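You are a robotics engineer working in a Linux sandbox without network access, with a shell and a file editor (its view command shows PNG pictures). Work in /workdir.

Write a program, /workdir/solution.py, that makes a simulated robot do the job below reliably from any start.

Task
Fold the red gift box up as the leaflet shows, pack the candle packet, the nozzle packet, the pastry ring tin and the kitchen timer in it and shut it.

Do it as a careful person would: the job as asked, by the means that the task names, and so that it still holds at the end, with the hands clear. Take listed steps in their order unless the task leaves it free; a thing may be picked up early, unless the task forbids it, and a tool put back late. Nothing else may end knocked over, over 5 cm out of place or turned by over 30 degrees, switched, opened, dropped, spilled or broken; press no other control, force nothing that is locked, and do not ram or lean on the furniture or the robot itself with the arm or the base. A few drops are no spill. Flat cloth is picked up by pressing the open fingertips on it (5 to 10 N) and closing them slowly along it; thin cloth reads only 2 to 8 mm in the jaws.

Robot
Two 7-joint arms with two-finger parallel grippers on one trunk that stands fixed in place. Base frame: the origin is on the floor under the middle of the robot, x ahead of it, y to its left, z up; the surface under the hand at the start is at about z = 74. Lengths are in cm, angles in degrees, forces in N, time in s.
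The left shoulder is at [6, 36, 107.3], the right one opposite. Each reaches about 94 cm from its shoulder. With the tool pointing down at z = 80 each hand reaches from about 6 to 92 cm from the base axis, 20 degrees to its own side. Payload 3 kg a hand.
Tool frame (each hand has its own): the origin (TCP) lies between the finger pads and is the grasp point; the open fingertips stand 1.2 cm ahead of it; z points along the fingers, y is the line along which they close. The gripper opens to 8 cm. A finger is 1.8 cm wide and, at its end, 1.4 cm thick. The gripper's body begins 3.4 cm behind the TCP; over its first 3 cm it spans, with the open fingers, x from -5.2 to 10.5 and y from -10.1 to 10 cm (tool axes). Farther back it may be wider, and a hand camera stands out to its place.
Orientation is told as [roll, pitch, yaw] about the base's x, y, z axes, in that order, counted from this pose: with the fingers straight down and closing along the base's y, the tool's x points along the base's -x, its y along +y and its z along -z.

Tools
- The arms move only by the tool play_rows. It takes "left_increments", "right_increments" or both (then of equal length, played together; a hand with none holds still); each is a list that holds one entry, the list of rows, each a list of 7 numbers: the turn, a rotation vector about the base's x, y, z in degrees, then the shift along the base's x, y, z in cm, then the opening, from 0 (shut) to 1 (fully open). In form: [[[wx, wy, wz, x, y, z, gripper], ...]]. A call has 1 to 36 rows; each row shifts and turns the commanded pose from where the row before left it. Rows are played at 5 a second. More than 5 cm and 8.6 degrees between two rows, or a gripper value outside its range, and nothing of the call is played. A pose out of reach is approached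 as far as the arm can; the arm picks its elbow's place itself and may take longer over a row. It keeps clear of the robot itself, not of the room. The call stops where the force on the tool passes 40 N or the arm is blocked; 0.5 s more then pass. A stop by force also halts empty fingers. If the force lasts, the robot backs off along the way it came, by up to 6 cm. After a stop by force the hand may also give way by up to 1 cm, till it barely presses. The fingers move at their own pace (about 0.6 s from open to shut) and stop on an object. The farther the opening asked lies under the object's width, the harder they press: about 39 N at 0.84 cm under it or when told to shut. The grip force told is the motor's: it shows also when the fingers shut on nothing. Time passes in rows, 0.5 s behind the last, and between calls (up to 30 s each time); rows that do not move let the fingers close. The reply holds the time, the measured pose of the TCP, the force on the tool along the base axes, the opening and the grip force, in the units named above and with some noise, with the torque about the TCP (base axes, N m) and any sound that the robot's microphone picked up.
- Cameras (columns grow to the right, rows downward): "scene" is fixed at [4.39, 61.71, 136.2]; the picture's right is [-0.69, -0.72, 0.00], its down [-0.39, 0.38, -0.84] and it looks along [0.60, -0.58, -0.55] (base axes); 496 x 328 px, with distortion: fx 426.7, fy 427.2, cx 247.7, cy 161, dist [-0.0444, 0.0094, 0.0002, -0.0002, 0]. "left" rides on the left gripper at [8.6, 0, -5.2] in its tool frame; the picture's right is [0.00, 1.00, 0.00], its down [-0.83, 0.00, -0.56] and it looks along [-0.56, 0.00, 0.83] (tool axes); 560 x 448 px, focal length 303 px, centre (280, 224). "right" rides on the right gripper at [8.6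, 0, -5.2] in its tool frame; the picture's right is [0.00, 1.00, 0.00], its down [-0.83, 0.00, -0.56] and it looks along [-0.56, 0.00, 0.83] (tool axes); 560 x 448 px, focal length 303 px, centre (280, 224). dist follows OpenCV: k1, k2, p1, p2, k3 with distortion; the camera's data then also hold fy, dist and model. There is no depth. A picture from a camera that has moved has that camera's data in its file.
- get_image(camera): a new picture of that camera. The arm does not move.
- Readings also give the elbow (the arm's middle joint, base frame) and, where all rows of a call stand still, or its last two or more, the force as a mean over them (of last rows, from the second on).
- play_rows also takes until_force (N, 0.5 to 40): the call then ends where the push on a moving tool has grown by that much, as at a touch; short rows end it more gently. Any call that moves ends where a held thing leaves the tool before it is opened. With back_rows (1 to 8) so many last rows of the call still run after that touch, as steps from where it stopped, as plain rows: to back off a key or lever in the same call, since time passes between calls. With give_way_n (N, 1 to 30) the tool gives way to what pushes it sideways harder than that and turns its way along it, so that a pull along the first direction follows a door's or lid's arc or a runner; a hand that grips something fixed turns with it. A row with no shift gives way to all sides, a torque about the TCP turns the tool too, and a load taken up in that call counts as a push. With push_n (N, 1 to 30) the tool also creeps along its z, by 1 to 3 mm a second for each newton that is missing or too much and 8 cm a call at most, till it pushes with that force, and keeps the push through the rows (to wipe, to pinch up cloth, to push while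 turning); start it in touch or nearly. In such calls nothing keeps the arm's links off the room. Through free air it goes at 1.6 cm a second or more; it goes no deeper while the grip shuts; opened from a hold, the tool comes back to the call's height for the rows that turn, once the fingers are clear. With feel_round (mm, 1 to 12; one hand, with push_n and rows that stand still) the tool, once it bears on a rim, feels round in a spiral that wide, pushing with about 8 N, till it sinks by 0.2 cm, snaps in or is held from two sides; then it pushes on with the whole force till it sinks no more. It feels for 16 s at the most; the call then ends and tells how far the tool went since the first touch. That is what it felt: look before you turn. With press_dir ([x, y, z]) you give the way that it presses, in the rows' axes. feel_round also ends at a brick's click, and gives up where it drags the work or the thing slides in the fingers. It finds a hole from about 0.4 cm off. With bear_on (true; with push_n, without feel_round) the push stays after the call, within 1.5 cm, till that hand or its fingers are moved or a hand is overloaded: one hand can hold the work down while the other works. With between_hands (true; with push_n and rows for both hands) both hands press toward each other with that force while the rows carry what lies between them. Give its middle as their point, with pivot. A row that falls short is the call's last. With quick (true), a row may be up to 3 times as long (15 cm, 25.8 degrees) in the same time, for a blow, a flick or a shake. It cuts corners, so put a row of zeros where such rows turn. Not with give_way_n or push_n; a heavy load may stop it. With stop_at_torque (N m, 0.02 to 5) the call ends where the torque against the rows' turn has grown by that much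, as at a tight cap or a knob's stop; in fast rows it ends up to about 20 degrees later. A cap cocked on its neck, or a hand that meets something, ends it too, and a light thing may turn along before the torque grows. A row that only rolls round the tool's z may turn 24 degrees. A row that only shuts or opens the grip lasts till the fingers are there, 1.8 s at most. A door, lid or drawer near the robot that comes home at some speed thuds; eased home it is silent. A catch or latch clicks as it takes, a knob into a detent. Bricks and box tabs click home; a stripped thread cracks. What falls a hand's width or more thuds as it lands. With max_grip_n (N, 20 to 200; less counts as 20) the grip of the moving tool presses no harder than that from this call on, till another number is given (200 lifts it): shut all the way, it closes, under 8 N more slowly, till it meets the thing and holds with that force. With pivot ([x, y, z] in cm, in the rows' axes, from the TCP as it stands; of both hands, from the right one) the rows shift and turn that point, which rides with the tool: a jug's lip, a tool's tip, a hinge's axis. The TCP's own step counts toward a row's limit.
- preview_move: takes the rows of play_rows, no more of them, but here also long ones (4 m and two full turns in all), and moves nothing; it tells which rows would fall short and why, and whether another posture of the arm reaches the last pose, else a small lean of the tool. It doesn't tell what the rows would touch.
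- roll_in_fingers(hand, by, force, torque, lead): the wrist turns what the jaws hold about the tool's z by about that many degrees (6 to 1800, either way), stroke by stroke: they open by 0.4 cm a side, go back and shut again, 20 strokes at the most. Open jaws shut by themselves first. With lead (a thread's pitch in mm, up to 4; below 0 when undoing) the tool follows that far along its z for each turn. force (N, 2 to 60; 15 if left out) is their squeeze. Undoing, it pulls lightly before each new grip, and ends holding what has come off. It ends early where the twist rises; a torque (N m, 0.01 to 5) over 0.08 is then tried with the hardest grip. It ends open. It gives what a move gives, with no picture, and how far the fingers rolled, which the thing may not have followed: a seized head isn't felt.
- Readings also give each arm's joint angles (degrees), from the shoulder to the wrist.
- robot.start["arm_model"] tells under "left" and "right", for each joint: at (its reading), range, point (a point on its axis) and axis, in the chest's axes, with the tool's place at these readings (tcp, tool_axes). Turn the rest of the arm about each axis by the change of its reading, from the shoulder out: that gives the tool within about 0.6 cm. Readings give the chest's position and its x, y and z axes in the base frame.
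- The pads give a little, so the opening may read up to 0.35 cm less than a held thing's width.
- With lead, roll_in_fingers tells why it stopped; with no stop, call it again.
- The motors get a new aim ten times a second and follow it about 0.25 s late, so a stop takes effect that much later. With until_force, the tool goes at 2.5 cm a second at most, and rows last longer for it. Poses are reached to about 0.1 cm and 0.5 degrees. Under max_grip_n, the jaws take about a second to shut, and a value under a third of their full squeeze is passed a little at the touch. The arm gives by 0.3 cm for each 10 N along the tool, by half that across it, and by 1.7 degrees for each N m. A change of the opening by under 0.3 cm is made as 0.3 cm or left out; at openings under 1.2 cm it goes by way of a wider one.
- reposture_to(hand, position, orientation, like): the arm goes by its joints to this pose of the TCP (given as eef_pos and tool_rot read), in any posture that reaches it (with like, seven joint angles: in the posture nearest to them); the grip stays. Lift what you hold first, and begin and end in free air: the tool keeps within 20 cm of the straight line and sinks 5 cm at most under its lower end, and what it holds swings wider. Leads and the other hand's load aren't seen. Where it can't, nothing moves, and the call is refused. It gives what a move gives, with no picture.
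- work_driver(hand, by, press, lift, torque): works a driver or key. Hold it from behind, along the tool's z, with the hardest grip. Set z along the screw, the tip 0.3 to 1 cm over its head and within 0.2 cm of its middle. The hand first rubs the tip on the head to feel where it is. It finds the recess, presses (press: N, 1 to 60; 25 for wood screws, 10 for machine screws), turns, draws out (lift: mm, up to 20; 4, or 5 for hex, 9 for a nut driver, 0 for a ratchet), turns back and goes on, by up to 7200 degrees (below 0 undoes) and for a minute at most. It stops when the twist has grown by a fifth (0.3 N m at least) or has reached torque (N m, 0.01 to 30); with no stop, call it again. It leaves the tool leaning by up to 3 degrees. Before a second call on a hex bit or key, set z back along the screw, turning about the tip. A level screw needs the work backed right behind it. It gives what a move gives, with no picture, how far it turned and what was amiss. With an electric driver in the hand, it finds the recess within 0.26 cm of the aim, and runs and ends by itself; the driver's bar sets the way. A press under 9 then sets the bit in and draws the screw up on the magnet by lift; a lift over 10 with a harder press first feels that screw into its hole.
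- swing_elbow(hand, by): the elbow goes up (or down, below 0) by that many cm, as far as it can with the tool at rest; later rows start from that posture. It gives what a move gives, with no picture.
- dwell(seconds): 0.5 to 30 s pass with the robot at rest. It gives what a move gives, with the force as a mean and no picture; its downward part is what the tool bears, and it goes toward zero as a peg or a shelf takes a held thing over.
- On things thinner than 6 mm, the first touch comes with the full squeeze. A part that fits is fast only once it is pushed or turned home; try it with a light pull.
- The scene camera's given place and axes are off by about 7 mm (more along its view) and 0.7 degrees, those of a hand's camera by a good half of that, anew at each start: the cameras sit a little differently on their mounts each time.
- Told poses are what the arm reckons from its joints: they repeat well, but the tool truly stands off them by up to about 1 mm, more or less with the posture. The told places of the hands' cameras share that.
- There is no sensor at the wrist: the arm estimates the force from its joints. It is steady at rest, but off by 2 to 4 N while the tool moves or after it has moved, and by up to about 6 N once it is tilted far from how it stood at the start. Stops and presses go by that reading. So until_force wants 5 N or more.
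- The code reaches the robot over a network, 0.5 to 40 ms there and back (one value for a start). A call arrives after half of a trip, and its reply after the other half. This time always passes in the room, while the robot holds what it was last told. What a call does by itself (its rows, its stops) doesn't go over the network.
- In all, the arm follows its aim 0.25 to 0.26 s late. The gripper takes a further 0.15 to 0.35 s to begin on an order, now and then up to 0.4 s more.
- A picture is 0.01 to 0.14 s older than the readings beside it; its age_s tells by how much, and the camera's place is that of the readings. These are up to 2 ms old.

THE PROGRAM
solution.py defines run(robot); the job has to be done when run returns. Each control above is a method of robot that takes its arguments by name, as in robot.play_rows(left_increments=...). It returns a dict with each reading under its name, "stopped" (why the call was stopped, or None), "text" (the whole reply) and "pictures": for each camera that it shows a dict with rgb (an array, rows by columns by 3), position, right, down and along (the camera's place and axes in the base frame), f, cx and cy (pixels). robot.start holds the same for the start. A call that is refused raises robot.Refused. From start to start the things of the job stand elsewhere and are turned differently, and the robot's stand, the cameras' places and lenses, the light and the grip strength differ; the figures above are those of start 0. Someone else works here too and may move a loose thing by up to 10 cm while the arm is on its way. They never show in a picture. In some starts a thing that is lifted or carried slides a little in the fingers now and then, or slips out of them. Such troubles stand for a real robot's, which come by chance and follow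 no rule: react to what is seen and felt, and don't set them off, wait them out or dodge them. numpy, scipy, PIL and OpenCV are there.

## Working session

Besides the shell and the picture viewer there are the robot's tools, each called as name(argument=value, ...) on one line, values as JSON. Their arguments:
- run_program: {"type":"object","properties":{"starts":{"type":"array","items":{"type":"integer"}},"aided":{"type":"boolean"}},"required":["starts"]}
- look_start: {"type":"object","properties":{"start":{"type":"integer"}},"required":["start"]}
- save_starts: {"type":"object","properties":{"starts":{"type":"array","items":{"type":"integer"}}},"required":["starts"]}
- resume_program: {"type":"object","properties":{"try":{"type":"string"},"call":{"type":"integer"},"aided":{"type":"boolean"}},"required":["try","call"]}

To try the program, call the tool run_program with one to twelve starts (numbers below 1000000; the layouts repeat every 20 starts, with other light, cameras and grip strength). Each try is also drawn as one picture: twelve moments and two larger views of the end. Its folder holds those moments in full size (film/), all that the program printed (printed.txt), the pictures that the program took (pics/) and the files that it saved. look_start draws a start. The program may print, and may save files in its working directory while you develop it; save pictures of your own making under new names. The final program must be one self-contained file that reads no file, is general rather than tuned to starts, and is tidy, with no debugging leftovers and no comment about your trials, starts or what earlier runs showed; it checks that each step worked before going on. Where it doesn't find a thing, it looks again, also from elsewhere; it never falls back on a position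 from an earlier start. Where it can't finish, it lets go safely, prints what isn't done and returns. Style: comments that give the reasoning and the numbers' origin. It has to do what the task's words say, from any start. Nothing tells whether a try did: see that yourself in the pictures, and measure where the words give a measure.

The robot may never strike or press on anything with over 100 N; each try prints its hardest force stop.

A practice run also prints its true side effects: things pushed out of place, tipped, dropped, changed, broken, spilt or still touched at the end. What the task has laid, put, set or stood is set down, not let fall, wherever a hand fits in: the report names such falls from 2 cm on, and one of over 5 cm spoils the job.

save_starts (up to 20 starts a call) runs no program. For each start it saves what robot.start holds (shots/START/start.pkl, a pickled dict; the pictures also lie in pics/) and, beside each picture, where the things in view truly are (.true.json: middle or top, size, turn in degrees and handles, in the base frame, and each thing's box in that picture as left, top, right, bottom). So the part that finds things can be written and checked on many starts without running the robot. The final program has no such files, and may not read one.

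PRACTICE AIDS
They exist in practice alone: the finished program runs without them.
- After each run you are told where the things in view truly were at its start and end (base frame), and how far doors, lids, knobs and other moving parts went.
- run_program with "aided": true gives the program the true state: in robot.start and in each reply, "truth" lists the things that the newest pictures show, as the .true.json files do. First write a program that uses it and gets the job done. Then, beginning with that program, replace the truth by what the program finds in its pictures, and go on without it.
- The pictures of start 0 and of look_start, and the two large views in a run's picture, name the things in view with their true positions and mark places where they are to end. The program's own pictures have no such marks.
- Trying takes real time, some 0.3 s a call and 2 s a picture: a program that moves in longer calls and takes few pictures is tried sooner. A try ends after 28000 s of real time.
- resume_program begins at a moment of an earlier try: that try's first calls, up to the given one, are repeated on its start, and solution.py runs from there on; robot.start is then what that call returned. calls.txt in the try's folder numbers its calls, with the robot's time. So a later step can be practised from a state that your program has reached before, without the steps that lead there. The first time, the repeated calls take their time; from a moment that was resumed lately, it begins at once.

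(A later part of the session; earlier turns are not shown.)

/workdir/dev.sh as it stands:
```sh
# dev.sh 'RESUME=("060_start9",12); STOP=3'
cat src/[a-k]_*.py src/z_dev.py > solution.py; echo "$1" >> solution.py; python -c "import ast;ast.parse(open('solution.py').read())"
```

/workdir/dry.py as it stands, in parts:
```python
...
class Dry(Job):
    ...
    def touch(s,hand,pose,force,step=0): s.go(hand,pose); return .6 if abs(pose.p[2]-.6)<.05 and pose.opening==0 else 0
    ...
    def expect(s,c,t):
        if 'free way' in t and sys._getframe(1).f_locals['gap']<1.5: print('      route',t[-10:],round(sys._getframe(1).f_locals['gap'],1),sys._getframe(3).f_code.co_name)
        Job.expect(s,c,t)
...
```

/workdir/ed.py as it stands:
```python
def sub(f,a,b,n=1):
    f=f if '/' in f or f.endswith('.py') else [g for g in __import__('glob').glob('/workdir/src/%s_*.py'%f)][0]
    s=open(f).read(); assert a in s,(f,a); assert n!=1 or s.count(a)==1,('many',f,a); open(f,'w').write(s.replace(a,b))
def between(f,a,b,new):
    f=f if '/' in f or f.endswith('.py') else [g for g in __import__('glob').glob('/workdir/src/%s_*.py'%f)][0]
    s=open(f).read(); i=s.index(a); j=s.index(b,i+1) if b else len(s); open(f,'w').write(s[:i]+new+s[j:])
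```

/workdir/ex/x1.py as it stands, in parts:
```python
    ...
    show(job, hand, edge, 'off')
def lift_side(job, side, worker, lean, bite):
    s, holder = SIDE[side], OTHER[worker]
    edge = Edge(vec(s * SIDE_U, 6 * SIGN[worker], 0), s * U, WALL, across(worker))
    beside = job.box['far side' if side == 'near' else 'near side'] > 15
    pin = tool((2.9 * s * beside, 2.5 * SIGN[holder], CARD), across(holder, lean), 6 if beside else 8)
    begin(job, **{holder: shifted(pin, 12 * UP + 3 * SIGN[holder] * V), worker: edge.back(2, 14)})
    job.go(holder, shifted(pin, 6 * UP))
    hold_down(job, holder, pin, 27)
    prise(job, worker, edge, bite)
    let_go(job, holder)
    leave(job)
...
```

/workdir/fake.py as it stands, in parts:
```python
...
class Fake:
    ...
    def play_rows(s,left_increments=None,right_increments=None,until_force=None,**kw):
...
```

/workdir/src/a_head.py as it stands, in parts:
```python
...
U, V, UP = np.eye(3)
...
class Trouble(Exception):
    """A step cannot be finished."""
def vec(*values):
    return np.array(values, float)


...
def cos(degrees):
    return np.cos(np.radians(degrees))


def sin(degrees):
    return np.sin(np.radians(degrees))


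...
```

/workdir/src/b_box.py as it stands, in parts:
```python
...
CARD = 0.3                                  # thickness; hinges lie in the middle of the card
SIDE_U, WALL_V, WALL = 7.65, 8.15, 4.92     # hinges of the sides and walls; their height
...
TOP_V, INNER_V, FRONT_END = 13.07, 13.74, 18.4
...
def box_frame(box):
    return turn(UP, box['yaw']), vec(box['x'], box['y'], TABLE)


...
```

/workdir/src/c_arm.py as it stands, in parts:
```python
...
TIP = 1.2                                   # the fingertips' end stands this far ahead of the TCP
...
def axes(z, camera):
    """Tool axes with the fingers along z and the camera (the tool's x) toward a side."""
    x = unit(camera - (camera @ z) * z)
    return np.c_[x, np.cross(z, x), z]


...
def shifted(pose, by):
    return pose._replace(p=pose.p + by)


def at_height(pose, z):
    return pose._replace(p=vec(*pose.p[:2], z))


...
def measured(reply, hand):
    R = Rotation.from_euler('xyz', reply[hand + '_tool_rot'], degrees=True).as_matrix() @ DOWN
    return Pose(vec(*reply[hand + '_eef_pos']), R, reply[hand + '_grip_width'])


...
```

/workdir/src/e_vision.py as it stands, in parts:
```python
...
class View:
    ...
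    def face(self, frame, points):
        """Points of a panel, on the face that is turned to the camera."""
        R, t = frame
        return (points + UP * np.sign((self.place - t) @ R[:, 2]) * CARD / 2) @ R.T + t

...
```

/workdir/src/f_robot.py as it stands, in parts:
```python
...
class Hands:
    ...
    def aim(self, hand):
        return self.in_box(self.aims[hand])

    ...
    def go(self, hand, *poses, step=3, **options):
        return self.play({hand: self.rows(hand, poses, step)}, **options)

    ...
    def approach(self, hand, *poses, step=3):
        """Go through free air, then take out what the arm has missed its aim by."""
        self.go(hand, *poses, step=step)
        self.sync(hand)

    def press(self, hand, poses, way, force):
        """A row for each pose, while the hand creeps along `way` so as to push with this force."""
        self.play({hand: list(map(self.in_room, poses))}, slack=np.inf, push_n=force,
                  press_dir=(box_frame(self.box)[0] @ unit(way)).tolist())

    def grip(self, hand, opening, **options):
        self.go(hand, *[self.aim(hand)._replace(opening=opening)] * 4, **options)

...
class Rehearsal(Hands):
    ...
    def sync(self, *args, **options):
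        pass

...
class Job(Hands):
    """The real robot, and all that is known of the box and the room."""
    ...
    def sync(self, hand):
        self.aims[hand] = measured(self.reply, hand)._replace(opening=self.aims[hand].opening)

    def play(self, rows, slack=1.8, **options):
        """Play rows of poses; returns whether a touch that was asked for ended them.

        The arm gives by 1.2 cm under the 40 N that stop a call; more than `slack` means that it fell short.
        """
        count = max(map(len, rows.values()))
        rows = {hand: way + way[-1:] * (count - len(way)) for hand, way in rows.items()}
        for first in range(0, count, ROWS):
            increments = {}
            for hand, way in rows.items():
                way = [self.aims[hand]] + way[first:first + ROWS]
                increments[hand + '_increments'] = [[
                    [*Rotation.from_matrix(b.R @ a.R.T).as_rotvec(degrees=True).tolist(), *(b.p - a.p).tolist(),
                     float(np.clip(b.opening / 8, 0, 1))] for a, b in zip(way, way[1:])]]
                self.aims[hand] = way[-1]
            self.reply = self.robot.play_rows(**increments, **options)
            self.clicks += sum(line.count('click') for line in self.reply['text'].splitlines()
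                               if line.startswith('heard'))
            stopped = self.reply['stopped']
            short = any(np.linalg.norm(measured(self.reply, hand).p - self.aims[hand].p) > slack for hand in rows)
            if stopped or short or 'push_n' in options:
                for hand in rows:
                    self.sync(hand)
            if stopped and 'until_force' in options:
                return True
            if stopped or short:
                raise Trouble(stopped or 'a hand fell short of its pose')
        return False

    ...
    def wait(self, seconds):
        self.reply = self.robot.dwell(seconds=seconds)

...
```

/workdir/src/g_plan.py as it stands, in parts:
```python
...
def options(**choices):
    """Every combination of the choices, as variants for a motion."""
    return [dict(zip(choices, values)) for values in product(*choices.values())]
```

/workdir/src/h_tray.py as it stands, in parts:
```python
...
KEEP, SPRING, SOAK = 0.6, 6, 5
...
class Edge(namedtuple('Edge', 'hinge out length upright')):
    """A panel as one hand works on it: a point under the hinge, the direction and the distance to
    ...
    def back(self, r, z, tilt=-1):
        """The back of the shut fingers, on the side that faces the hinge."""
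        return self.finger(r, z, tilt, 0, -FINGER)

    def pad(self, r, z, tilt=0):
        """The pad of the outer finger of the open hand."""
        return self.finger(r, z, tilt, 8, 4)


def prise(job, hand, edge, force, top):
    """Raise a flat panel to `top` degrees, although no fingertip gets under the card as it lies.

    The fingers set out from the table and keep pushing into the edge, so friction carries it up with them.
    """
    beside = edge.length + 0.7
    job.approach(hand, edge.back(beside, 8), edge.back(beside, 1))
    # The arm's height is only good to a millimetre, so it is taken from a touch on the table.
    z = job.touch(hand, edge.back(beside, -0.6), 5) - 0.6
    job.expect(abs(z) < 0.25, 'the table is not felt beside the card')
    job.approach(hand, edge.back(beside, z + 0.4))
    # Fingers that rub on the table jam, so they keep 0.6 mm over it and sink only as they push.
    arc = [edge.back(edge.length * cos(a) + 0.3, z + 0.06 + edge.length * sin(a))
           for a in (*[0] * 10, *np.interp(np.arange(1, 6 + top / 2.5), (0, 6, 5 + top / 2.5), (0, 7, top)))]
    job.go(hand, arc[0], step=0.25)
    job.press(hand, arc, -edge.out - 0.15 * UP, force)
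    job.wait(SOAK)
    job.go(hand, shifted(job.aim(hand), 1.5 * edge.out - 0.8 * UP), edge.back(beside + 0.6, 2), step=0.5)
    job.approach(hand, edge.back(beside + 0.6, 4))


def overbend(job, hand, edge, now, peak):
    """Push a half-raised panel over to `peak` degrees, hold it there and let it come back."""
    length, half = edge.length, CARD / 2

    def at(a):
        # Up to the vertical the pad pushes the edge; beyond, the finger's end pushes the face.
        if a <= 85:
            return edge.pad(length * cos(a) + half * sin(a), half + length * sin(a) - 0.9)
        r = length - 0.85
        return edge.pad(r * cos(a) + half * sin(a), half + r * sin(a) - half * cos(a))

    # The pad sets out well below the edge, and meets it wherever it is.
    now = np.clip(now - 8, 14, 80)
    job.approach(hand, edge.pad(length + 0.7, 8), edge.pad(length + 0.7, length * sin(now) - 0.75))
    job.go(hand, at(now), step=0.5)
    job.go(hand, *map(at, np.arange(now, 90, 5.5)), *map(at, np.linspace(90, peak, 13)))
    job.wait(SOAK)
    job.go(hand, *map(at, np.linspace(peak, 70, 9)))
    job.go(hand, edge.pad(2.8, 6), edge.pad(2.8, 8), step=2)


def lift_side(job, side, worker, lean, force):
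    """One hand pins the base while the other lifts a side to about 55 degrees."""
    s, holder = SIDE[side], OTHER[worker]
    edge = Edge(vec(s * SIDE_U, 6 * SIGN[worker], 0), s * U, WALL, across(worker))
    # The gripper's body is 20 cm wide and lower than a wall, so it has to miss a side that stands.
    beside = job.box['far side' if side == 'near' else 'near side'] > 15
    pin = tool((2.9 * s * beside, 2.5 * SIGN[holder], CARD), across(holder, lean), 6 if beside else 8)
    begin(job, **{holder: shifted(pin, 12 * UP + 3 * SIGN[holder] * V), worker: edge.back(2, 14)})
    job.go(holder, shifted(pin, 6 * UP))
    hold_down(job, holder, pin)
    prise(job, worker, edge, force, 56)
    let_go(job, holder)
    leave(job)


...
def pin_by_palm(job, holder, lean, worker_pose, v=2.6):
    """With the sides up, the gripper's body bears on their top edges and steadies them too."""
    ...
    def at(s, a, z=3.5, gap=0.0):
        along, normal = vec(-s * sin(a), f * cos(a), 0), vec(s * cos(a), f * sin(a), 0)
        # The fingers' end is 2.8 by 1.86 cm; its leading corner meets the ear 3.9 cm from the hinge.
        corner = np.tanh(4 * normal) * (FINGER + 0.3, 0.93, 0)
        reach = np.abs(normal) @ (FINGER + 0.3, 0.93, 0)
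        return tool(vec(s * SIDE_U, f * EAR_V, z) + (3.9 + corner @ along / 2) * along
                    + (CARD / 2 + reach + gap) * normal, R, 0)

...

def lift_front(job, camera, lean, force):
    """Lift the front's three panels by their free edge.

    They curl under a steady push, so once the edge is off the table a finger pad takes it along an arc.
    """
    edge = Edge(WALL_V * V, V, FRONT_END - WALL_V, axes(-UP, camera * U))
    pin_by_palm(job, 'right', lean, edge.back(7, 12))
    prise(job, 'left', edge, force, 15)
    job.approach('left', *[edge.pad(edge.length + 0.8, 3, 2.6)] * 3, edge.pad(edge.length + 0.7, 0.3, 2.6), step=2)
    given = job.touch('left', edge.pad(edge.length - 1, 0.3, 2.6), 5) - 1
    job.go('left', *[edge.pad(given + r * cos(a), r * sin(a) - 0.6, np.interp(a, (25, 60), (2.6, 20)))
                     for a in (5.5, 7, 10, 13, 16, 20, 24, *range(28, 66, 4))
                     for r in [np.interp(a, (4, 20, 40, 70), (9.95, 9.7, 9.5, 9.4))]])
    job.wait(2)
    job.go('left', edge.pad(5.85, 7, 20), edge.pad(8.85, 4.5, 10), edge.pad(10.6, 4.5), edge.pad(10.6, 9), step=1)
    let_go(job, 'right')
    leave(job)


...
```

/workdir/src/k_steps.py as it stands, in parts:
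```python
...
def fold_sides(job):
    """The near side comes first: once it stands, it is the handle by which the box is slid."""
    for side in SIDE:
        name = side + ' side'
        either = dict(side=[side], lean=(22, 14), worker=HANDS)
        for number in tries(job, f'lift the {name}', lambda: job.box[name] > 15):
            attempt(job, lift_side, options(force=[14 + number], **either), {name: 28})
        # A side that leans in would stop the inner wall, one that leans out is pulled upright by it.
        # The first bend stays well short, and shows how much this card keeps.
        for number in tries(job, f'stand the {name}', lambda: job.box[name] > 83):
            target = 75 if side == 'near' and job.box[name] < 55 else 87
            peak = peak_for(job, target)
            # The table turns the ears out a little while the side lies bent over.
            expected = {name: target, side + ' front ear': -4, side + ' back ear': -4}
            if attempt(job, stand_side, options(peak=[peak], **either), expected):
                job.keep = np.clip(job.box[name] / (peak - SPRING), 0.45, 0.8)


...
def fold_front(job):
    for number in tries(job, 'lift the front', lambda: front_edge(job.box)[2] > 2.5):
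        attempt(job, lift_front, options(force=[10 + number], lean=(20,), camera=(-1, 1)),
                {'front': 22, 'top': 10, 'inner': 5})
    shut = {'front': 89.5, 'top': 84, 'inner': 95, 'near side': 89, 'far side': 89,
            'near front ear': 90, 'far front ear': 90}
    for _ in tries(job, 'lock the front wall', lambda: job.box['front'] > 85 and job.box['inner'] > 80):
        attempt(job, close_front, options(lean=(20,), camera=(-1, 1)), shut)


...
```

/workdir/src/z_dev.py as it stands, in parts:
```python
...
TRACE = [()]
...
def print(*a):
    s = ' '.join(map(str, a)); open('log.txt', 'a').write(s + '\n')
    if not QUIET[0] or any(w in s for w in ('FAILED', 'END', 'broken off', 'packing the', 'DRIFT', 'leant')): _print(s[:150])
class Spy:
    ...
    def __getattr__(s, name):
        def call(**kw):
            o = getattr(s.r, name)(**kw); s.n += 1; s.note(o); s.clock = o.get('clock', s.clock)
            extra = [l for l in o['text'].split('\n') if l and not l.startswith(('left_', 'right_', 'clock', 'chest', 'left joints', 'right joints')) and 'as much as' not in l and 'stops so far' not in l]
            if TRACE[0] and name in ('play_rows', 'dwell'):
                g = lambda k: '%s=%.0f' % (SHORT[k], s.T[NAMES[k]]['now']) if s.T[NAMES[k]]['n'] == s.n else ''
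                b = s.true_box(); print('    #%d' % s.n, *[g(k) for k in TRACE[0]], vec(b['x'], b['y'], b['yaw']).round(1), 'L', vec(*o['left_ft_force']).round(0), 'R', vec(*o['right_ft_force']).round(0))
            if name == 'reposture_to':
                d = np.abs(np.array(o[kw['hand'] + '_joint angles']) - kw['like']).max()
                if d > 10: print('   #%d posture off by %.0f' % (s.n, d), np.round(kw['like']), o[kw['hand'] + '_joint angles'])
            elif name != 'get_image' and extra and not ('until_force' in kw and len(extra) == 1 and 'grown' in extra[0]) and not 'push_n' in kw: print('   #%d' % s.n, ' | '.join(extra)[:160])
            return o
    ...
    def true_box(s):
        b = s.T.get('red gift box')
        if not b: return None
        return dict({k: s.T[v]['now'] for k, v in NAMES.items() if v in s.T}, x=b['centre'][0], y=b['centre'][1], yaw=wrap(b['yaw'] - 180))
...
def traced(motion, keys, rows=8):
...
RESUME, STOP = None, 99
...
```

```bash
cd /workdir && cat > /tmp/e1.py <<'E'
from ed import *
between('h','def prise(','def overbend(','''def prise(job, hand, edge, bite, top):
    """Raise a flat panel toward `top` degrees, although no fingertip gets under the card as it lies.

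    The fingers push `bite` cm into the edge.  That loads the arm like a spring, with 10 N or so, and
    friction then carries the edge up with them.
    """
    beside = edge.length + 0.7
    job.approach(hand, edge.back(beside, 8), edge.back(beside, 1))
    # The arm's height is only good to a millimetre, so it is taken from a touch on the table.  The
    # fingers then keep just over it, as they would jam on it.  Past the table's edge they may go lower.
    z = max(job.touch(hand, edge.back(beside, -0.6), 5) - 0.6, -0.2) + 0.05
    job.expect(z < CARD, 'something lies beside the card')
    job.approach(hand, edge.back(beside, z + 0.4))
    job.go(hand, edge.back(beside, z), step=0.25)
    felt = job.touch(hand, edge.back(edge.length - 1.2, z), 6, step=0.15) - 1.2
    job.expect(felt > -0.9, 'the edge of the card is not felt')
    job.go(hand, edge.back(edge.length + felt - bite, z), step=0.15)
    job.go(hand, *[edge.back(edge.length * cos(a) + felt - bite, z + 0.96 * edge.length * sin(a))
                   for a in (1, 2, 3.5, 5, *np.arange(7, top, 2.5))])
    job.wait(SOAK)
    job.go(hand, shifted(job.aim(hand), 1.5 * edge.out - 0.8 * UP), edge.back(beside + 0.6, 2), step=0.5)
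    job.approach(hand, edge.back(beside + 0.6, 4))


''')
between('h','    def at(a):\n        # Up to the vertical','    job.wait(SOAK)\n    job.go(hand, *map(at, np.linspace(peak, 70, 9)))','''    def at(a):
        # Up to the vertical the pad pushes the edge; beyond, the finger's end pushes the face.
        if a <= 85:
            # A low panel hardly comes nearer as it rises, so the pad leads it, or it would slip off.
            lead, tilt = np.interp(a, (30, 75), (0.6, 0)), np.interp(a, (20, 40), (2.6, 0))
            return edge.pad(length * cos(a) + half * sin(a) - lead, max(0.25, half + length * sin(a) - 0.9), tilt)
        r = length - 0.85
        return edge.pad(r * cos(a) + half * sin(a), half + r * sin(a) - half * cos(a))

    # The pad sets out well below the edge, and meets it wherever it is.
    now = np.clip(now - 15, 11, 80)
    outside = shifted(at(now), (length * (1 - cos(now)) + 1.3) * edge.out)
    job.approach(hand, at_height(outside, 9), outside)
    job.go(hand, at(now), step=0.5)
    job.go(hand, *map(at, np.arange(now, 90, 5)), *map(at, np.linspace(90, peak, 13)))
''')
sub('h','def lift_side(job, side, worker, lean, force):\n    """One hand pins the base while the other lifts a side to about 55 degrees."""','def lift_side(job, side, worker, lean, bite):\n    """One hand pins the base while the other lifts a side, till it keeps about 20 degrees."""')
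sub('h','prise(job, worker, edge, force, 56)','prise(job, worker, edge, bite, 48)')
between('h','def lift_front(','    job.wait(2)\n','''def lift_front(job, camera, lean, bite):
    """Lift the front's three panels by their free edge.

    They curl as they come up, so once the edge is off the table a finger pad takes it along an arc.
    """
    edge = Edge(WALL_V * V, V, FRONT_END - WALL_V, axes(-UP, camera * U))
    pin_by_palm(job, 'right', lean, edge.back(7, 12))
    prise(job, 'left', edge, bite, 25)
    job.approach('left', *[edge.pad(edge.length + 0.8, 3, 2.6)] * 3, edge.pad(edge.length + 0.7, 0.2, 2.6), step=2)
    job.go('left', edge.pad(edge.length + 0.4, 0.2, 2.6), edge.pad(edge.length - 0.45, 0.2, 2.6), step=0.25)
    job.go('left', *[edge.pad(r * cos(a), r * sin(a) - 0.6, np.interp(a, (25, 60), (2.6, 20)))
                     for a in (7, 10, 13, 16, 20, 24, *range(28, 66, 4))
                     for r in [np.interp(a, (4, 20, 40, 70), (9.85, 9.6, 9.4, 9.3))]])
''')
sub('k','options(force=[14 + number], **either), {name: 28})','options(bite=[0.5 + number / 10], **either), {name: 22})')
sub('k','lambda: job.box[name] > 15):','lambda: job.box[name] > 13):')
sub('k','options(force=[10 + number], lean=(20,)','options(bite=[0.5 + number / 10], lean=(20,)')
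between('f','    def press(self','    def grip(self','')
sub('f','''            self.reply = self.robot.play_rows(**increments, **options)
''','''            try:
                self.reply = self.robot.play_rows(**increments, **options)
            except self.robot.Refused as refusal:
                for hand in rows:
                    self.sync(hand)
                raise Trouble(f'the robot refuses a move: {refusal}')
''')
sub('z','''b = s.true_box(); print('    #%d' % s.n, *[g(k) for k in TRACE[0]], vec(b['x'], b['y'], b['yaw']).round(1), 'L', vec(*o['left_ft_force']).round(0), 'R', vec(*o['right_ft_force']).round(0))''',
'''b = s.true_box(); Rb, tb = box_frame(b)
                def hs(h):
                    p, R, _ = measured(o, h); t = Rb.T @ (p + R @ (0, 0, TIP) - tb)
                    return '%s(%.2f %.2f %.2f|%.0f %.0f %.0f)' % (h[0].upper(), *t, *(Rb.T @ o[h + '_ft_force'])) if t[2] < 9 else ''
                line = ' '.join(['    #%d' % s.n, *[g(k) for k in TRACE[0]], '[%.1f %.1f %.1f]' % (b['x'], b['y'], b['yaw']), hs('left'), hs('right')])
                if '|' in line: print(line)''')
E
PYTHONPATH=. python /tmp/e1.py && cat > ex/x2.py <<'E'
COUNT=3; STOP=4
lift_side=traced(lift_side,('near side','far side'),36)
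fold_ears=traced(fold_ears,('near side','far side'),36)
lift_front=traced(lift_front,('near side','far side','front','top','inner'),36)
close_front=traced(close_front,('near side','far side','front','top','inner'),36)
E
sh dev.sh "$(cat ex/x2.py)" && timeout 500 python dry.py 5 2>&1 | tail -22 | cut -c1-150
```

```text
== layout 5 [ 52.9 -16.   15.1] edge 40.0
lift_side broken off: the edge of the card is not felt
lift_side broken off: the edge of the card is not felt
lift_side broken off: the edge of the card is not felt
lift_side broken off: the edge of the card is not felt
lift_side broken off: the edge of the card is not felt
FAILED could not lift the near side
calls 118 time 181
cpu 2 []
```

```bash
cd /workdir && cat dry.py | cut -c1-220
```

```text
"""dry run of the planner and all motions on the kinematic stand-in"""
import sys,glob,pickle,time,fake
exec(''.join(open(f).read() for f in sorted(glob.glob('/workdir/src/[a-k]_*.py'))))
np.set_printoptions(precision=1,suppress=True,linewidth=200)
rooms=pickle.load(open('/workdir/ex/rooms.pkl','rb'))
class Dry(Job):
    def look(s,expected): s.box.update(expected)
    def view(s,hand): return None
    def confirm(s,*a): pass
    goods={}
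    def touch(s,hand,pose,force,step=0): s.go(hand,pose); return .6 if abs(pose.p[2]-.6)<.05 and pose.opening==0 else 0
    def pinch(s,*a): pass
    def bear_on(s,*a): pass
    def expect(s,c,t):
        if 'free way' in t and sys._getframe(1).f_locals['gap']<1.5: print('      route',t[-10:],round(sys._getframe(1).f_locals['gap'],1),sys._getframe(3).f_code.co_name)
        Job.expect(s,c,t)
_best=best_plan; SV=[]
def best_plan(job,motion,variants,places):
    t=time.time(); p=_best(job,motion,variants,places)
    if motion is watch and p.variant and len(variants)>2: SV.append([i for i,v in enumerate(variants) if v is p.variant][0])
    if len(places)>1 or p.score<3 or motion is slide_box:
        print('  %-12s n=%d score %.1f'%(motion.__name__,len(places),p.score),p.place and vec(*[p.place[k] for k in POSE]),p.variant and {k:(round(float(v)) if isinstance(v,float) else v) for k,v in p.variant.items() if 
    return p
def survey(job):
    d,b,G=rooms[I]; job.together(step=4, **{hand: [pose] for hand, pose in overview(job).items()}); job.room=Room.__new__(Room); job.room.__dict__.update(d); job.box=dict(b); perform(job,close_up); leave(job); inspect(jo
    print('== layout',I,vec(*[b[k] for k in POSE]),'edge',job.room.edge)
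STEPS=(('s',survey),)+STEPS[1:6]+(('p',lambda job: make_room(job,shut_lid,options(lean=(10, 16, 22)))),)+STEPS[7:]
RealJob=Job
for I in map(int,sys.argv[1:]):
    f=fake.Fake(I); job=Dry(f); t=time.time()
    try:
        for n,st in STEPS: st(job)
    except Trouble as e: print('FAILED',e)
    f.report(1.5,2); print('cpu %.0f'%(time.time()-t),SV); SV.clear()
```

```bash
cd /workdir && python - <<'E'
from ed import *
sub('dry.py',"        Job.expect(s,c,t)","        Job.expect(s,c or 'is not felt' in t,t)")
E
timeout 550 python dry.py 5 2>&1 | tail -22 | cut -c1-150
```

```text
== layout 5 [ 52.9 -16.   15.1] edge 40.0
  twist_tab    n=1 score 0.0 None None 0.3s
  twist_tab    n=144 score 4.0 [ 55. -14. -15.] {'name': 'far wing', 'lean': 64, 'camera': -1, 'holder_camera': -1} 8.5s
  slide_box    n=1 score 4.0 [ 52.9 -16.   15.1] {'lean': 0, 'camera': 1, 'hand': 'right'} 0.1s
  shut_lid     n=1 score 0.0 None None 0.4s
  shut_lid     n=164 score 4.0 [ 58. -22. -15.] {'lean': 10} 5.4s
  slide_box    n=1 score 4.0 [ 55. -14. -15.] {'lean': 0, 'camera': 1, 'hand': 'left'} 0.1s
calls 393 time 865
cpu 28 [0, 0, 0, 0, 0, 0, 0, 0, 0]
```

run_program(starts=[0,5,13,11], aided=true)

```text
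start 0: the program ran to its end; ended at 659 s after 401 calls; force stops 2, the hardest at 45 N; side effects: none; picture: runs/072_start0/film.png
truly, at the start (base frame, cm): red gift box middle [69.5, -14.2, 74.1], turned 180.0 degrees; candle packet middle [67.6, 27.9, 75.4], turned -132.0 degrees; red gift box inside top [69.5, -14.3, 74.3], turned 180.0 degrees; nozzle packet middle [53.0, 22.6, 75.4], turned -127.0 degrees; pastry ring tin middle [61.6, 32.9, 75.4], turned 140.0 degrees; kitchen timer middle [58.9, 17.6, 75.4], turned 140.0 degrees; red gift box right side middle [59.4, -14.1, 74.1], turned to -0.0 degrees (shut 90.0, open 0.0); red gift box front wall middle [69.5, -3.5, 74.1], turned to -0.0 degrees (shut 90.0, open 0.0); red gift box left side middle [79.6, -14.2, 74.1], turned to -0.0 degrees (shut 90.0, open 0.0); red gift box wall top middle [69.5, -0.7, 74.1], turned to -0.0 degrees (shut 90.0, open 0.0); red gift box back wall middle [69.5, -24.8, 74.1], turned to -0.0 degrees (shut 90.0, open 0.0); red gift box right front ear middle [59.4, -3.4, 74.1], turned to -0.0 degrees (shut 90.0, open 0.0); red gift box right back ear middle [59.4, -24.7, 74.1], turned to 0.0 degrees (shut 90.0, open 0.0); red gift box inner wall middle [69.5, 2.0, 74.1], turned to 0.0 degrees (shut 90.0, open 0.0); red gift box left front ear middle [79.6, -3.4, 74.1], turned to -0.0 degrees (shut 90.0, open 0.0); white goods tray middle [60.2, 25.0, 74.6], turned 140.0 degrees
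truly, at the end (base frame, cm): red gift box middle [58.2, -7.0, 74.2], turned -168.0 degrees; candle packet middle [67.6, 27.9, 75.4], turned -132.0 degrees; red gift box inside top [58.3, -7.1, 74.3], turned -168.0 degrees; nozzle packet middle [53.0, 22.6, 75.4], turned -127.0 degrees; pastry ring tin middle [61.6, 32.9, 75.4], turned 140.0 degrees; kitchen timer middle [58.9, 17.6, 75.4], turned 140.0 degrees; red gift box inner wall middle [56.5, 1.6, 79.4], turned to 61.2 degrees (shut 90.0, open 0.0); red gift box wall top middle [56.0, 3.9, 78.3], turned to 50.4 degrees (shut 90.0, open 0.0); red gift box right front ear middle [51.8, 0.0, 76.8], turned to 84.8 degrees (shut 90.0, open 0.0); red gift box left front ear middle [61.4, 2.0, 76.8], turned to 83.8 degrees (shut 90.0, open 0.0); red gift box front wall middle [56.3, 2.5, 76.1], turned to 51.3 degrees (shut 90.0, open 0.0); red gift box lid flap middle [64.4, -36.7, 74.2], turned to 0.1 degrees (shut 90.0, open 0.0); red gift box right side middle [50.6, -8.5, 76.6], turned to 86.9 degrees (shut 90.0, open 0.0); red gift box left side middle [65.9, -5.4, 76.6], turned to 85.5 degrees (shut 90.0, open 0.0); red gift box lid middle [62.4, -27.3, 74.1], turned to 0.0 degrees (shut 90.0, open 0.0); red gift box left lid wing middle [71.4, -25.7, 74.2], turned to 0.1 degrees (shut 90.0, open 0.0)
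truly, parts that move: red gift box right side turns from 90 (shut) to 0 (open) degrees: -0 at the start, -0 to 148.3 on the way, 86.9 at the end; red gift box front wall turns from 90 (shut) to 0 (open) degrees: -0 at the start, -0 to 91.5 on the way, 51.3 at the end; red gift box left side turns from 90 (shut) to 0 (open) degrees: -0 at the start, -0 to 147.5 on the way, 85.5 at the end; red gift box wall top turns from 90 (shut) to 0 (open) degrees: -0 at the start, -0.3 to 97.4 on the way, 50.4 at the end; red gift box back wall turns from 90 (shut) to 0 (open) degrees: -0 at the start, -0.3 to 1 on the way, -0 at the end; red gift box right front ear turns from 90 (shut) to 0 (open) degrees: -0 at the start, -27.8 to 140.2 on the way, 84.8 at the end; red gift box right back ear turns from 90 (shut) to 0 (open) degrees: 0 at the start, -27.8 to 149.5 on the way, 86.3 at the end; red gift box inner wall turns from 90 (shut) to 0 (open) degrees: 0 at the start, -0.3 to 108.5 on the way, 61.2 at the end
close_front broken off: stopped in row 9 (left hand): the force on the tool passed its limit at 44 N (the readings are from after the stop); the comma
close_front broken off: stopped in row 9 (left hand): the force on the tool passed its limit at 45 N (the readings are from after the stop); the comma
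FAILED could not lock the front wall

start 5: the program ran to its end; ended at 549 s after 327 calls; force stops 0; side effects: none; picture: runs/072_start5/film.png
truly, at the start (base frame, cm): red gift box middle [53.0, -16.0, 74.1], turned -165.0 degrees; candle packet middle [72.7, 13.4, 75.4], turned 179.0 degrees; red gift box inside top [53.0, -16.2, 74.3], turned -165.0 degrees; nozzle packet middle [59.0, 20.9, 75.4], turned -176.0 degrees; pastry ring tin middle [72.5, 21.2, 75.4], turned 91.0 degrees; kitchen timer middle [59.2, 13.1, 75.4], turned 91.0 degrees; red gift box back wall middle [55.8, -26.3, 74.1], turned to -0.0 degrees (shut 90.0, open 0.0); red gift box lid middle [58.4, -36.0, 74.1], turned to 0.0 degrees (shut 90.0, open 0.0); red gift box left back ear middle [65.5, -23.6, 74.1], turned to 0.0 degrees (shut 90.0, open 0.0); red gift box right back ear middle [46.0, -28.8, 74.1], turned to 0.0 degrees (shut 90.0, open 0.0); red gift box left lid wing middle [67.3, -33.9, 74.1], turned to 0.0 degrees (shut 90.0, open 0.0); red gift box right lid wing middle [49.7, -38.7, 74.1], turned to 0.0 degrees (shut 90.0, open 0.0); white goods tray middle [65.6, 17.0, 74.6], turned 91.0 degrees; red gift box left side middle [62.7, -13.4, 74.1], turned to -0.0 degrees (shut 90.0, open 0.0); red gift box right side middle [43.2, -18.7, 74.1], turned to -0.0 degrees (shut 90.0, open 0.0); red gift box lid flap middle [60.9, -45.3, 74.1], turned to 0.0 degrees (shut 90.0, open 0.0)
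truly, at the end (base frame, cm): red gift box middle [53.1, -16.9, 74.2], turned -166.0 degrees; candle packet middle [72.7, 13.4, 75.4], turned 179.0 degrees; red gift box inside top [53.1, -17.0, 74.3], turned -166.0 degrees; nozzle packet middle [59.0, 20.9, 75.4], turned -176.0 degrees; pastry ring tin middle [72.5, 21.2, 75.4], turned 91.0 degrees; kitchen timer middle [59.2, 13.1, 75.4], turned 91.0 degrees; red gift box wall top middle [51.2, -9.2, 79.1], turned to 89.4 degrees (shut 90.0, open 0.0); red gift box front wall middle [51.1, -8.9, 76.6], turned to 89.4 degrees (shut 90.0, open 0.0); red gift box inner wall middle [51.3, -9.6, 76.6], turned to 89.7 degrees (shut 90.0, open 0.0); red gift box left front ear middle [55.9, -8.1, 76.6], turned to 89.6 degrees (shut 90.0, open 0.0); red gift box right front ear middle [46.6, -10.4, 76.6], turned to 89.6 degrees (shut 90.0, open 0.0); red gift box lid flap middle [60.3, -46.4, 74.2], turned to 0.0 degrees (shut 90.0, open 0.0); red gift box lid middle [58.0, -37.0, 74.1], turned to 0.0 degrees (shut 90.0, open 0.0); red gift box left lid wing middle [66.9, -35.2, 74.2], turned to 0.1 degrees (shut 90.0, open 0.0); red gift box right lid wing middle [49.2, -39.5, 74.2], turned to 0.1 degrees (shut 90.0, open 0.0); red gift box left side middle [60.6, -15.0, 76.6], turned to 89.2 degrees (shut 90.0, open 0.0)
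truly, parts that move: red gift box back wall turns from 90 (shut) to 0 (open) degrees: -0 at the start, -0 to -0 on the way, -0 at the end; red gift box lid turns from 90 (shut) to 0 (open) degrees: 0 at the start, 0 to 0 on the way, 0 at the end; red gift box left back ear turns from 90 (shut) to 0 (open) degrees: 0 at the start, -17.8 to 141.8 on the way, 82.1 at the end; red gift box right back ear turns from 90 (shut) to 0 (open) degrees: 0 at the start, -20 to 146.1 on the way, 84.7 at the end; red gift box left lid wing turns from 90 (shut) to 0 (open) degrees: 0 at the start, 0 to 0.1 on the way, 0.1 at the end; red gift box right lid wing turns from 90 (shut) to 0 (open) degrees: 0 at the start, 0 to 0.1 on the way, 0.1 at the end; red gift box left side turns from 90 (shut) to 0 (open) degrees: -0 at the start, -0 to 144.3 on the way, 89.2 at the end; red gift box right side turns from 90 (shut) to 0 (open) degrees: -0 at the start, -0 to 145.2 on the way, 89.2 at the end
== #327 END keep 0.56 clicks 2

start 13: the program ran to its end; ended at 562 s after 344 calls; force stops 0; side effects: none; picture: runs/072_start13/film.png
truly, at the start (base frame, cm): red gift box middle [57.9, -27.3, 74.1], turned -149.0 degrees; candle packet middle [58.3, 8.1, 75.4], turned -21.0 degrees; red gift box inside top [58.0, -27.4, 74.3], turned -149.0 degrees; nozzle packet middle [68.5, -3.7, 75.4], turned -16.0 degrees; pastry ring tin middle [55.7, 0.8, 75.4], turned -109.0 degrees; kitchen timer middle [71.0, 3.7, 75.4], turned -109.0 degrees; red gift box right front ear middle [43.7, -23.3, 74.1], turned to -0.0 degrees (shut 90.0, open 0.0); red gift box front wall middle [52.4, -18.2, 74.1], turned to -0.0 degrees (shut 90.0, open 0.0); red gift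 box wall top middle [51.0, -15.8, 74.1], turned to -0.0 degrees (shut 90.0, open 0.0); red gift box inner wall middle [49.5, -13.5, 74.1], turned to 0.0 degrees (shut 90.0, open 0.0); red gift box right side middle [49.3, -32.5, 74.1], turned to -0.0 degrees (shut 90.0, open 0.0); red gift box left front ear middle [61.0, -12.9, 74.1], turned to -0.0 degrees (shut 90.0, open 0.0); red gift box left side middle [66.6, -22.0, 74.1], turned to -0.0 degrees (shut 90.0, open 0.0); red gift box right back ear middle [54.8, -41.6, 74.1], turned to 0.0 degrees (shut 90.0, open 0.0); white goods tray middle [63.6, 2.2, 74.6], turned -109.0 degrees; red gift box back wall middle [63.4, -36.4, 74.1], turned to -0.0 degrees (shut 90.0, open 0.0)
truly, at the end (base frame, cm): red gift box middle [56.8, -27.1, 74.2], turned -151.0 degrees; candle packet middle [58.3, 8.1, 75.4], turned -21.0 degrees; red gift box inside top [56.9, -27.3, 74.3], turned -151.0 degrees; nozzle packet middle [68.5, -3.7, 75.4], turned -16.0 degrees; pastry ring tin middle [55.7, 0.8, 75.4], turned -109.0 degrees; red gift box wall top middle [53.1, -20.2, 79.1], turned to 88.6 degrees (shut 90.0, open 0.0); red gift box front wall middle [52.9, -19.9, 76.6], turned to 89.4 degrees (shut 90.0, open 0.0); red gift box inner wall middle [53.2, -20.6, 76.6], turned to 90.6 degrees (shut 90.0, open 0.0); red gift box right front ear middle [48.9, -22.5, 76.6], turned to 89.6 degrees (shut 90.0, open 0.0); red gift box left front ear middle [57.2, -18.0, 76.6], turned to 89.6 degrees (shut 90.0, open 0.0); red gift box lid flap middle [71.4, -53.7, 74.2], turned to 0.1 degrees (shut 90.0, open 0.0); red gift box lid middle [66.8, -45.3, 74.1], turned to 0.0 degrees (shut 90.0, open 0.0); red gift box left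 lid wing middle [74.9, -41.2, 74.2], turned to 0.0 degrees (shut 90.0, open 0.0); red gift box right lid wing middle [59.0, -49.9, 74.2], turned to 0.0 degrees (shut 90.0, open 0.0); red gift box right side middle [50.1, -30.8, 76.6], turned to 89.2 degrees (shut 90.0, open 0.0); red gift box left side middle [63.6, -23.4, 76.6], turned to 89.2 degrees (shut 90.0, open 0.0)
truly, parts that move: red gift box right front ear turns from 90 (shut) to 0 (open) degrees: -0 at the start, -26.7 to 138.9 on the way, 89.6 at the end; red gift box front wall turns from 90 (shut) to 0 (open) degrees: -0 at the start, -0 to 91.6 on the way, 89.4 at the end; red gift box wall top turns from 90 (shut) to 0 (open) degrees: -0 at the start, -0.2 to 97.9 on the way, 88.6 at the end; red gift box inner wall turns from 90 (shut) to 0 (open) degrees: 0 at the start, 0 to 105.6 on the way, 90.6 at the end; red gift box right side turns from 90 (shut) to 0 (open) degrees: -0 at the start, -0 to 147.7 on the way, 89.2 at the end; red gift box left front ear turns from 90 (shut) to 0 (open) degrees: -0 at the start, -20.7 to 133.9 on the way, 89.6 at the end; red gift box left side turns from 90 (shut) to 0 (open) degrees: -0 at the start, -0 to 145.6 on the way, 89.2 at the end; red gift box right back ear turns from 90 (shut) to 0 (open) degrees: 0 at the start, -27.1 to 146.6 on the way, 84.5 at the end
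== #344 END keep 0.56 clicks 2

start 11: the program ran to its end; ended at 662 s after 405 calls; force stops 2, the hardest at 102 N; side effects: none; picture: runs/072_start11/film.png
truly, at the start (base frame, cm): red gift box middle [55.1, -35.5, 74.1], turned -169.0 degrees; candle packet middle [45.0, -3.0, 75.4], turned 68.0 degrees; red gift box inside top [55.2, -35.7, 74.3], turned -169.0 degrees; nozzle packet middle [56.9, 7.0, 75.4], turned 73.0 degrees; pastry ring tin middle [52.3, -5.7, 75.4], turned -20.0 degrees; kitchen timer middle [49.6, 9.7, 75.4], turned -20.0 degrees; white goods tray middle [50.9, 2.2, 74.6], turned -20.0 degrees; red gift box right side middle [45.2, -37.3, 74.1], turned to -0.0 degrees (shut 90.0, open 0.0); red gift box back wall middle [57.1, -45.9, 74.1], turned to -0.0 degrees (shut 90.0, open 0.0); red gift box front wall middle [53.2, -25.0, 74.1], turned to -0.0 degrees (shut 90.0, open 0.0); red gift box right back ear middle [47.1, -47.7, 74.1], turned to 0.0 degrees (shut 90.0, open 0.0); red gift box left side middle [65.1, -33.6, 74.1], turned to -0.0 degrees (shut 90.0, open 0.0); red gift box right front ear middle [43.2, -26.8, 74.1], turned to -0.0 degrees (shut 90.0, open 0.0); red gift box wall top middle [52.7, -22.3, 74.1], turned to -0.0 degrees (shut 90.0, open 0.0); red gift box left back ear middle [67.0, -44.0, 74.1], turned to 0.0 degrees (shut 90.0, open 0.0); red gift box inner wall middle [52.2, -19.6, 74.1], turned to 0.0 degrees (shut 90.0, open 0.0)
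truly, at the end (base frame, cm): red gift box middle [47.3, -38.0, 74.1], turned -135.0 degrees; candle packet middle [45.0, -3.0, 75.4], turned 68.0 degrees; red gift box inside top [47.4, -38.1, 74.3], turned -135.0 degrees; nozzle packet middle [56.9, 7.0, 75.4], turned 73.0 degrees; pastry ring tin middle [52.3, -5.7, 75.4], turned -20.0 degrees; kitchen timer middle [49.6, 9.7, 75.4], turned -20.0 degrees; red gift box wall top middle [41.7, -32.4, 79.1], turned to 88.9 degrees (shut 90.0, open 0.0); red gift box front wall middle [41.5, -32.2, 76.6], turned to 89.4 degrees (shut 90.0, open 0.0); red gift box inner wall middle [42.0, -32.7, 76.6], turned to 90.2 degrees (shut 90.0, open 0.0); red gift box right front ear middle [38.4, -35.8, 76.6], turned to 89.6 degrees (shut 90.0, open 0.0); red gift box left front ear middle [45.1, -29.1, 76.6], turned to 89.6 degrees (shut 90.0, open 0.0); red gift box lid flap middle [68.8, -59.4, 74.2], turned to 0.0 degrees (shut 90.0, open 0.0); red gift box lid middle [62.0, -52.6, 74.2], turned to -0.0 degrees (shut 90.0, open 0.0); red gift box right lid wing middle [55.8, -59.2, 74.2], turned to 0.0 degrees (shut 90.0, open 0.0); red gift box left lid wing middle [68.6, -46.4, 74.2], turned to 0.2 degrees (shut 90.0, open 0.0); red gift box right side middle [41.9, -43.4, 76.6], turned to 90.2 degrees (shut 90.0, open 0.0)
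truly, parts that move: red gift box right side turns from 90 (shut) to 0 (open) degrees: -0 at the start, -0 to 147.4 on the way, 90.2 at the end; red gift box back wall turns from 90 (shut) to 0 (open) degrees: -0 at the start, -0.1 to 0.3 on the way, 0 at the end; red gift box front wall turns from 90 (shut) to 0 (open) degrees: -0 at the start, -0 to 91.5 on the way, 89.4 at the end; red gift box right back ear turns from 90 (shut) to 0 (open) degrees: 0 at the start, -26.3 to 149.5 on the way, 86.5 at the end; red gift box left side turns from 90 (shut) to 0 (open) degrees: -0 at the start, -0 to 146.5 on the way, 89.1 at the end; red gift box right front ear turns from 90 (shut) to 0 (open) degrees: -0 at the start, -25.9 to 136.2 on the way, 89.6 at the end; red gift box wall top turns from 90 (shut) to 0 (open) degrees: -0 at the start, -0.3 to 97.9 on the way, 88.9 at the end; red gift box left back ear turns from 90 (shut) to 0 (open) degrees: 0 at the start, -23.4 to 143.7 on the way, 83.1 at the end
close_front broken off: stopped in row 6 (left hand): the force on the tool passed its limit at 93 N (the readings are from after the stop); the comma
close_front broken off: stopped in row 6 (left hand): the force on the tool passed its limit at 102 N (the readings are from after the stop); the comm
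FAILED could not lock the front wall
```

```bash
cd /workdir; grep -v "^    #" runs/072_start11/log.txt | cut -c1-170; echo; awk '/close_front  score/{c++} c==1' runs/072_start11/log.txt | cut -c1-200 | head -30
```

```text
== #0 find the things
== #19 fold up the sides
#19 t21 lift_side  score 3.3 [ 55.  -35.5  10.4] bite=0.5 side=near lean=22 worker=right 
  #48 inspect q0.99 err [-0.18  0.1  -0.58] NS=6.3/7.7
#48 t69 lift_side  score 4.0 [ 55.5 -35.6  11.4] bite=0.6 side=near lean=22 worker=right 
  #75 inspect q1.00 err [-0.16  0.05 -0.01] NS=29.2/28.8
#75 t112 stand_side  score 3.3 [ 55.9 -35.9  12. ] peak=131.0 side=near lean=14 worker=right 
  #97 inspect q1.00 err [-0.16  0.02 -0.34] NS=73.2/73.2 NFE=0.5/0.0 NBE=-0.5/0.0
#97 t150 stand_side  score 3.3 [ 56.2 -35.9  12.7] peak=154.57 side=near lean=14 worker=right 
  #119 inspect q0.98 err [-0.13  0.02 -0.42] NS=86.1/86.2 NFE=-9.3/-9.8 NBE=-10.5/-10.0
#119 t187 lift_side PLACE score 4.0 [ 47. -34.  30.] bite=0.5 side=far lean=22 worker=left 
#119 t187 slide_box  score 4.0 [ 56.4 -36.   12.6] lean=20 camera=1 hand=right 
  #138 inspect q0.98 err [-0.15  0.01 -0.24] 
#138 t215 lift_side  score 4.0 [ 46.8 -34.1  29.8] bite=0.5 side=far lean=22 worker=left 
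  #165 inspect q0.97 err [-0.11  0.1  -0.55] FS=22.8/23.5
#165 t257 stand_side  score 4.0 [ 46.9 -34.1  30.4] peak=156.19 side=far lean=22 worker=right 
  #188 inspect q0.93 err [-0.22  0.14 -0.23] FS=84.5/84.7 FFE=-8.2/-8.0 FBE=-9.3/-8.2
== #188 fold in the ears
#188 t296 fold_ears  score 4.0 [ 46.6 -34.2  29.8] worker=right peaks={'far': 152, 'near': 152} lean=20 tilt=0 
  #213 inspect q0.98 err [-0.21  0.05 -0.24] NS=86.4/86.5 FS=83.4/83.7 NBE=82.4/87.1 FBE=82.4/83.7
       FBE 85.0
       NBE 88.0
#213 t345 fold_ears  score 4.0 [ 46.7 -34.3  29.8] worker=left peaks={'far': 143, 'near': 143} lean=20 tilt=0 
  #238 inspect q0.99 err [-0.13  0.02 -0.29] NS=86.6/86.8 FS=81.4/81.6 NFE=76.7/79.0 FFE=75.9/77.7
       FFE 79.0
       NFE 81.0
== #238 fold and lock the front wall
#238 t394 lift_front  score 4.0 [ 46.7 -34.4  29.7] bite=0.5 lean=20 camera=-1 
  #272 inspect q1.00 err [-0.12  0.06 -0.43] fr=1.4/0.0 to=11.1/10.1 in=-2.0/0.2
#272 t452 lift_front  score 4.0 [ 46.8 -34.5  29.6] bite=0.6 lean=20 camera=-1 
  #306 inspect q0.99 err [-0.08  0.05  0.28] fr=18.4/18.7 to=14.5/13.1 in=2.3/3.0
#306 t511 close_front  score 4.0 [ 46.8 -34.7  29.3] lean=20 camera=1 
   #329 heard: click, click
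  #338 inspect q0.97 err [-0.14 -0.13  0.  ] fr=83.0/89.4 to=72.2/88.9 in=93.2/90.2 NS=88.8/89.2 FS=88.9/89.2 NFE=89.9/89.6 FFE=89.9/89.6
#338 t563 close_front PLACE score 4.0 [ 47. -38.  45.] lean=20 camera=1 
#338 t563 slide_box  score 4.0 [ 46.9 -35.1  29. ] lean=20 camera=1 hand=right 
  #344 begin q0.57 err [-0.01 -0.75 -0.15] fr=83.0/89.4 to=72.2/88.9 in=93.2/90.2
  #357 inspect q0.97 err [-0.1  -0.05  0.  ] fr=82.3/89.4 to=71.9/88.9 in=93.2/90.2
#357 t599 close_front  score 4.0 [ 46.9 -38.   45. ] lean=20 camera=1 
   #369 stopped in row 6 (left hand): the force on the tool passed its limit at 93 N (the readings are from after the stop); the commanded pose is now the measured one
close_front broken off: stopped in row 6 (left hand): the force on the tool passed its limit at 93 N (the readings are from after the stop); the commanded pose is now the
  #381 inspect q0.96 err [-0.03 -0.06  0.01] fr=82.8/89.4 to=68.4/88.9 in=92.5/90.2 NS=89.6/90.1 FS=89.2/89.1 NFE=89.8/89.6 FFE=89.8/89.6
#381 t630 close_front  score 4.0 [ 47.1 -38.1  45. ] lean=20 camera=1 
   #393 stopped in row 6 (left hand): the force on the tool passed its limit at 102 N (the readings are from after the stop); the commanded pose is now the measured one
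close_front broken off: stopped in row 6 (left hand): the force on the tool passed its limit at 102 N (the readings are from after the stop); the commanded pose is now th
  #405 inspect q0.95 err [-0.11 -0.05 -0.  ] fr=83.5/89.4 to=66.8/88.9 in=91.9/90.2 NS=90.0/90.2 FS=89.1/89.1 NFE=89.8/89.6 FFE=89.8/89.6
FAILED could not lock the front wall

#306 t511 close_front  score 4.0 [ 46.8 -34.7  29.3] lean=20 camera=1 
    #314 NS=87 FS=76 fr=19 to=13 in=3 [46.9 -34.7 29.0]  R(-0.09 -2.50 7.15|-1 -0 1)
    #315 NS=87 FS=76 fr=19 to=13 in=3 [46.9 -34.7 29.0]  R(-0.09 -2.48 2.33|-1 -0 1)
    #316 NS=87 FS=76 fr=19 to=13 in=3 [46.9 -34.7 29.0]  R(0.01 -2.52 1.17|-1 0 2)
    #317 NS=89 FS=74 fr=18 to=13 in=3 [46.9 -34.7 29.0]  R(0.13 -2.60 1.01|-0 1 21)
    #318 NS=89 FS=74 fr=17 to=13 in=3 [46.9 -34.7 29.0] L(4.82 20.27 3.10|0 -2 0) R(0.14 -2.60 1.01|-0 2 21)
    #319 NS=89 FS=75 fr=90 to=25 in=9 [46.9 -34.7 29.0] L(4.95 7.46 8.06|1 -0 2) R(0.12 -2.62 1.02|0 1 21)
    #320 NS=88 FS=76 fr=92 to=46 in=20 [47.0 -34.7 29.0] L(4.91 5.68 6.51|2 7 6) R(-0.03 -2.63 1.05|-2 1 24)
    #321  FS=77 fr=90 to=50 in=19 [47.1 -34.9 29.0] L(4.89 5.68 6.43|1 1 3) R(-0.01 -14.32 6.30|-1 1 0)
    #322  FS=84 fr=89 to=66 in=20 [47.2 -34.9 29.0] L(4.88 5.52 5.73|1 -1 4) R(-0.12 -14.26 6.30|-0 1 1)
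    #323  FS=86 fr=88 to=73 in=16 [47.4 -35.6 29.0] L(4.95 7.72 5.61|0 -1 2) R(0.06 -13.54 6.29|-0 1 1)
    #324  FS=90 fr=90 to=97 in=36 [46.9 -34.7 30.0] L(5.05 6.67 2.91|-0 0 2) R(-0.19 -14.56 6.30|-0 1 1)
    #325  FS=90 fr=90 to=98 in=48 [46.8 -34.6 29.0] L(4.99 6.65 1.60|-0 2 4) R(0.09 -14.70 6.30|-1 1 1)
    #326  FS=89 fr=90 to=73 in=107 [46.9 -34.8 29.0] L(5.02 7.91 1.59|1 -2 4) R(0.11 -14.48 6.30|-0 0 0)
    #327  FS=89 fr=90 to=73 in=107 [46.9 -34.8 29.0] L(5.02 7.91 1.59|1 -1 4) R(0.11 -14.48 6.30|-1 0 0)
    #328  FS=89 fr=90 to=80 in=99 [46.9 -35.0 29.0] L(5.01 7.78 0.75|0 -0 -1) R(0.21 -14.30 6.29|-1 1 1)
    #329  FS=89 fr=91 to=89 in=90 [47.0 -35.0 29.0] L(4.91 7.55 0.60|-1 5 18) R(0.11 -14.23 6.32|-1 1 1)
   #329 heard: click, click
    #330  FS=89 fr=90 to=89 in=90 [47.0 -35.0 29.0] L(4.92 7.59 0.61|-0 1 10) R(0.12 -14.24 6.31|-0 1 1)
    #331  FS=89 fr=89 to=89 in=90 [47.0 -35.0 29.0] L(4.92 7.57 0.63|-1 -0 -2) R(0.12 -14.25 6.29|-1 1 1)
  #338 inspect q0.97 err [-0.14 -0.13  0.  ] fr=83.0/89.4 to=72.2/88.9 in=93.2/90.2 NS=88.8/89.2 FS=88.9/89.2 NFE=89.9/89.6 FFE=89.9/89.6
#338 t563 close_front PLACE score 4.0 [ 47. -38.  45.] lean=20 camera=1 
#338 t563 slide_box  score 4.0 [ 46.9 -35.1  29. ] lean=20 camera=1 hand=right 
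  #344 begin q0.57 err [-0.01 -0.75 -0.15] fr=83.0/89.4 to=72.2/88.9 in=93.2/90.2
  #357 inspect q0.97 err [-0.1  -0.05  0.  ] fr=82.3/89.4 to=71.9/88.9 in=93.2/90.2
```

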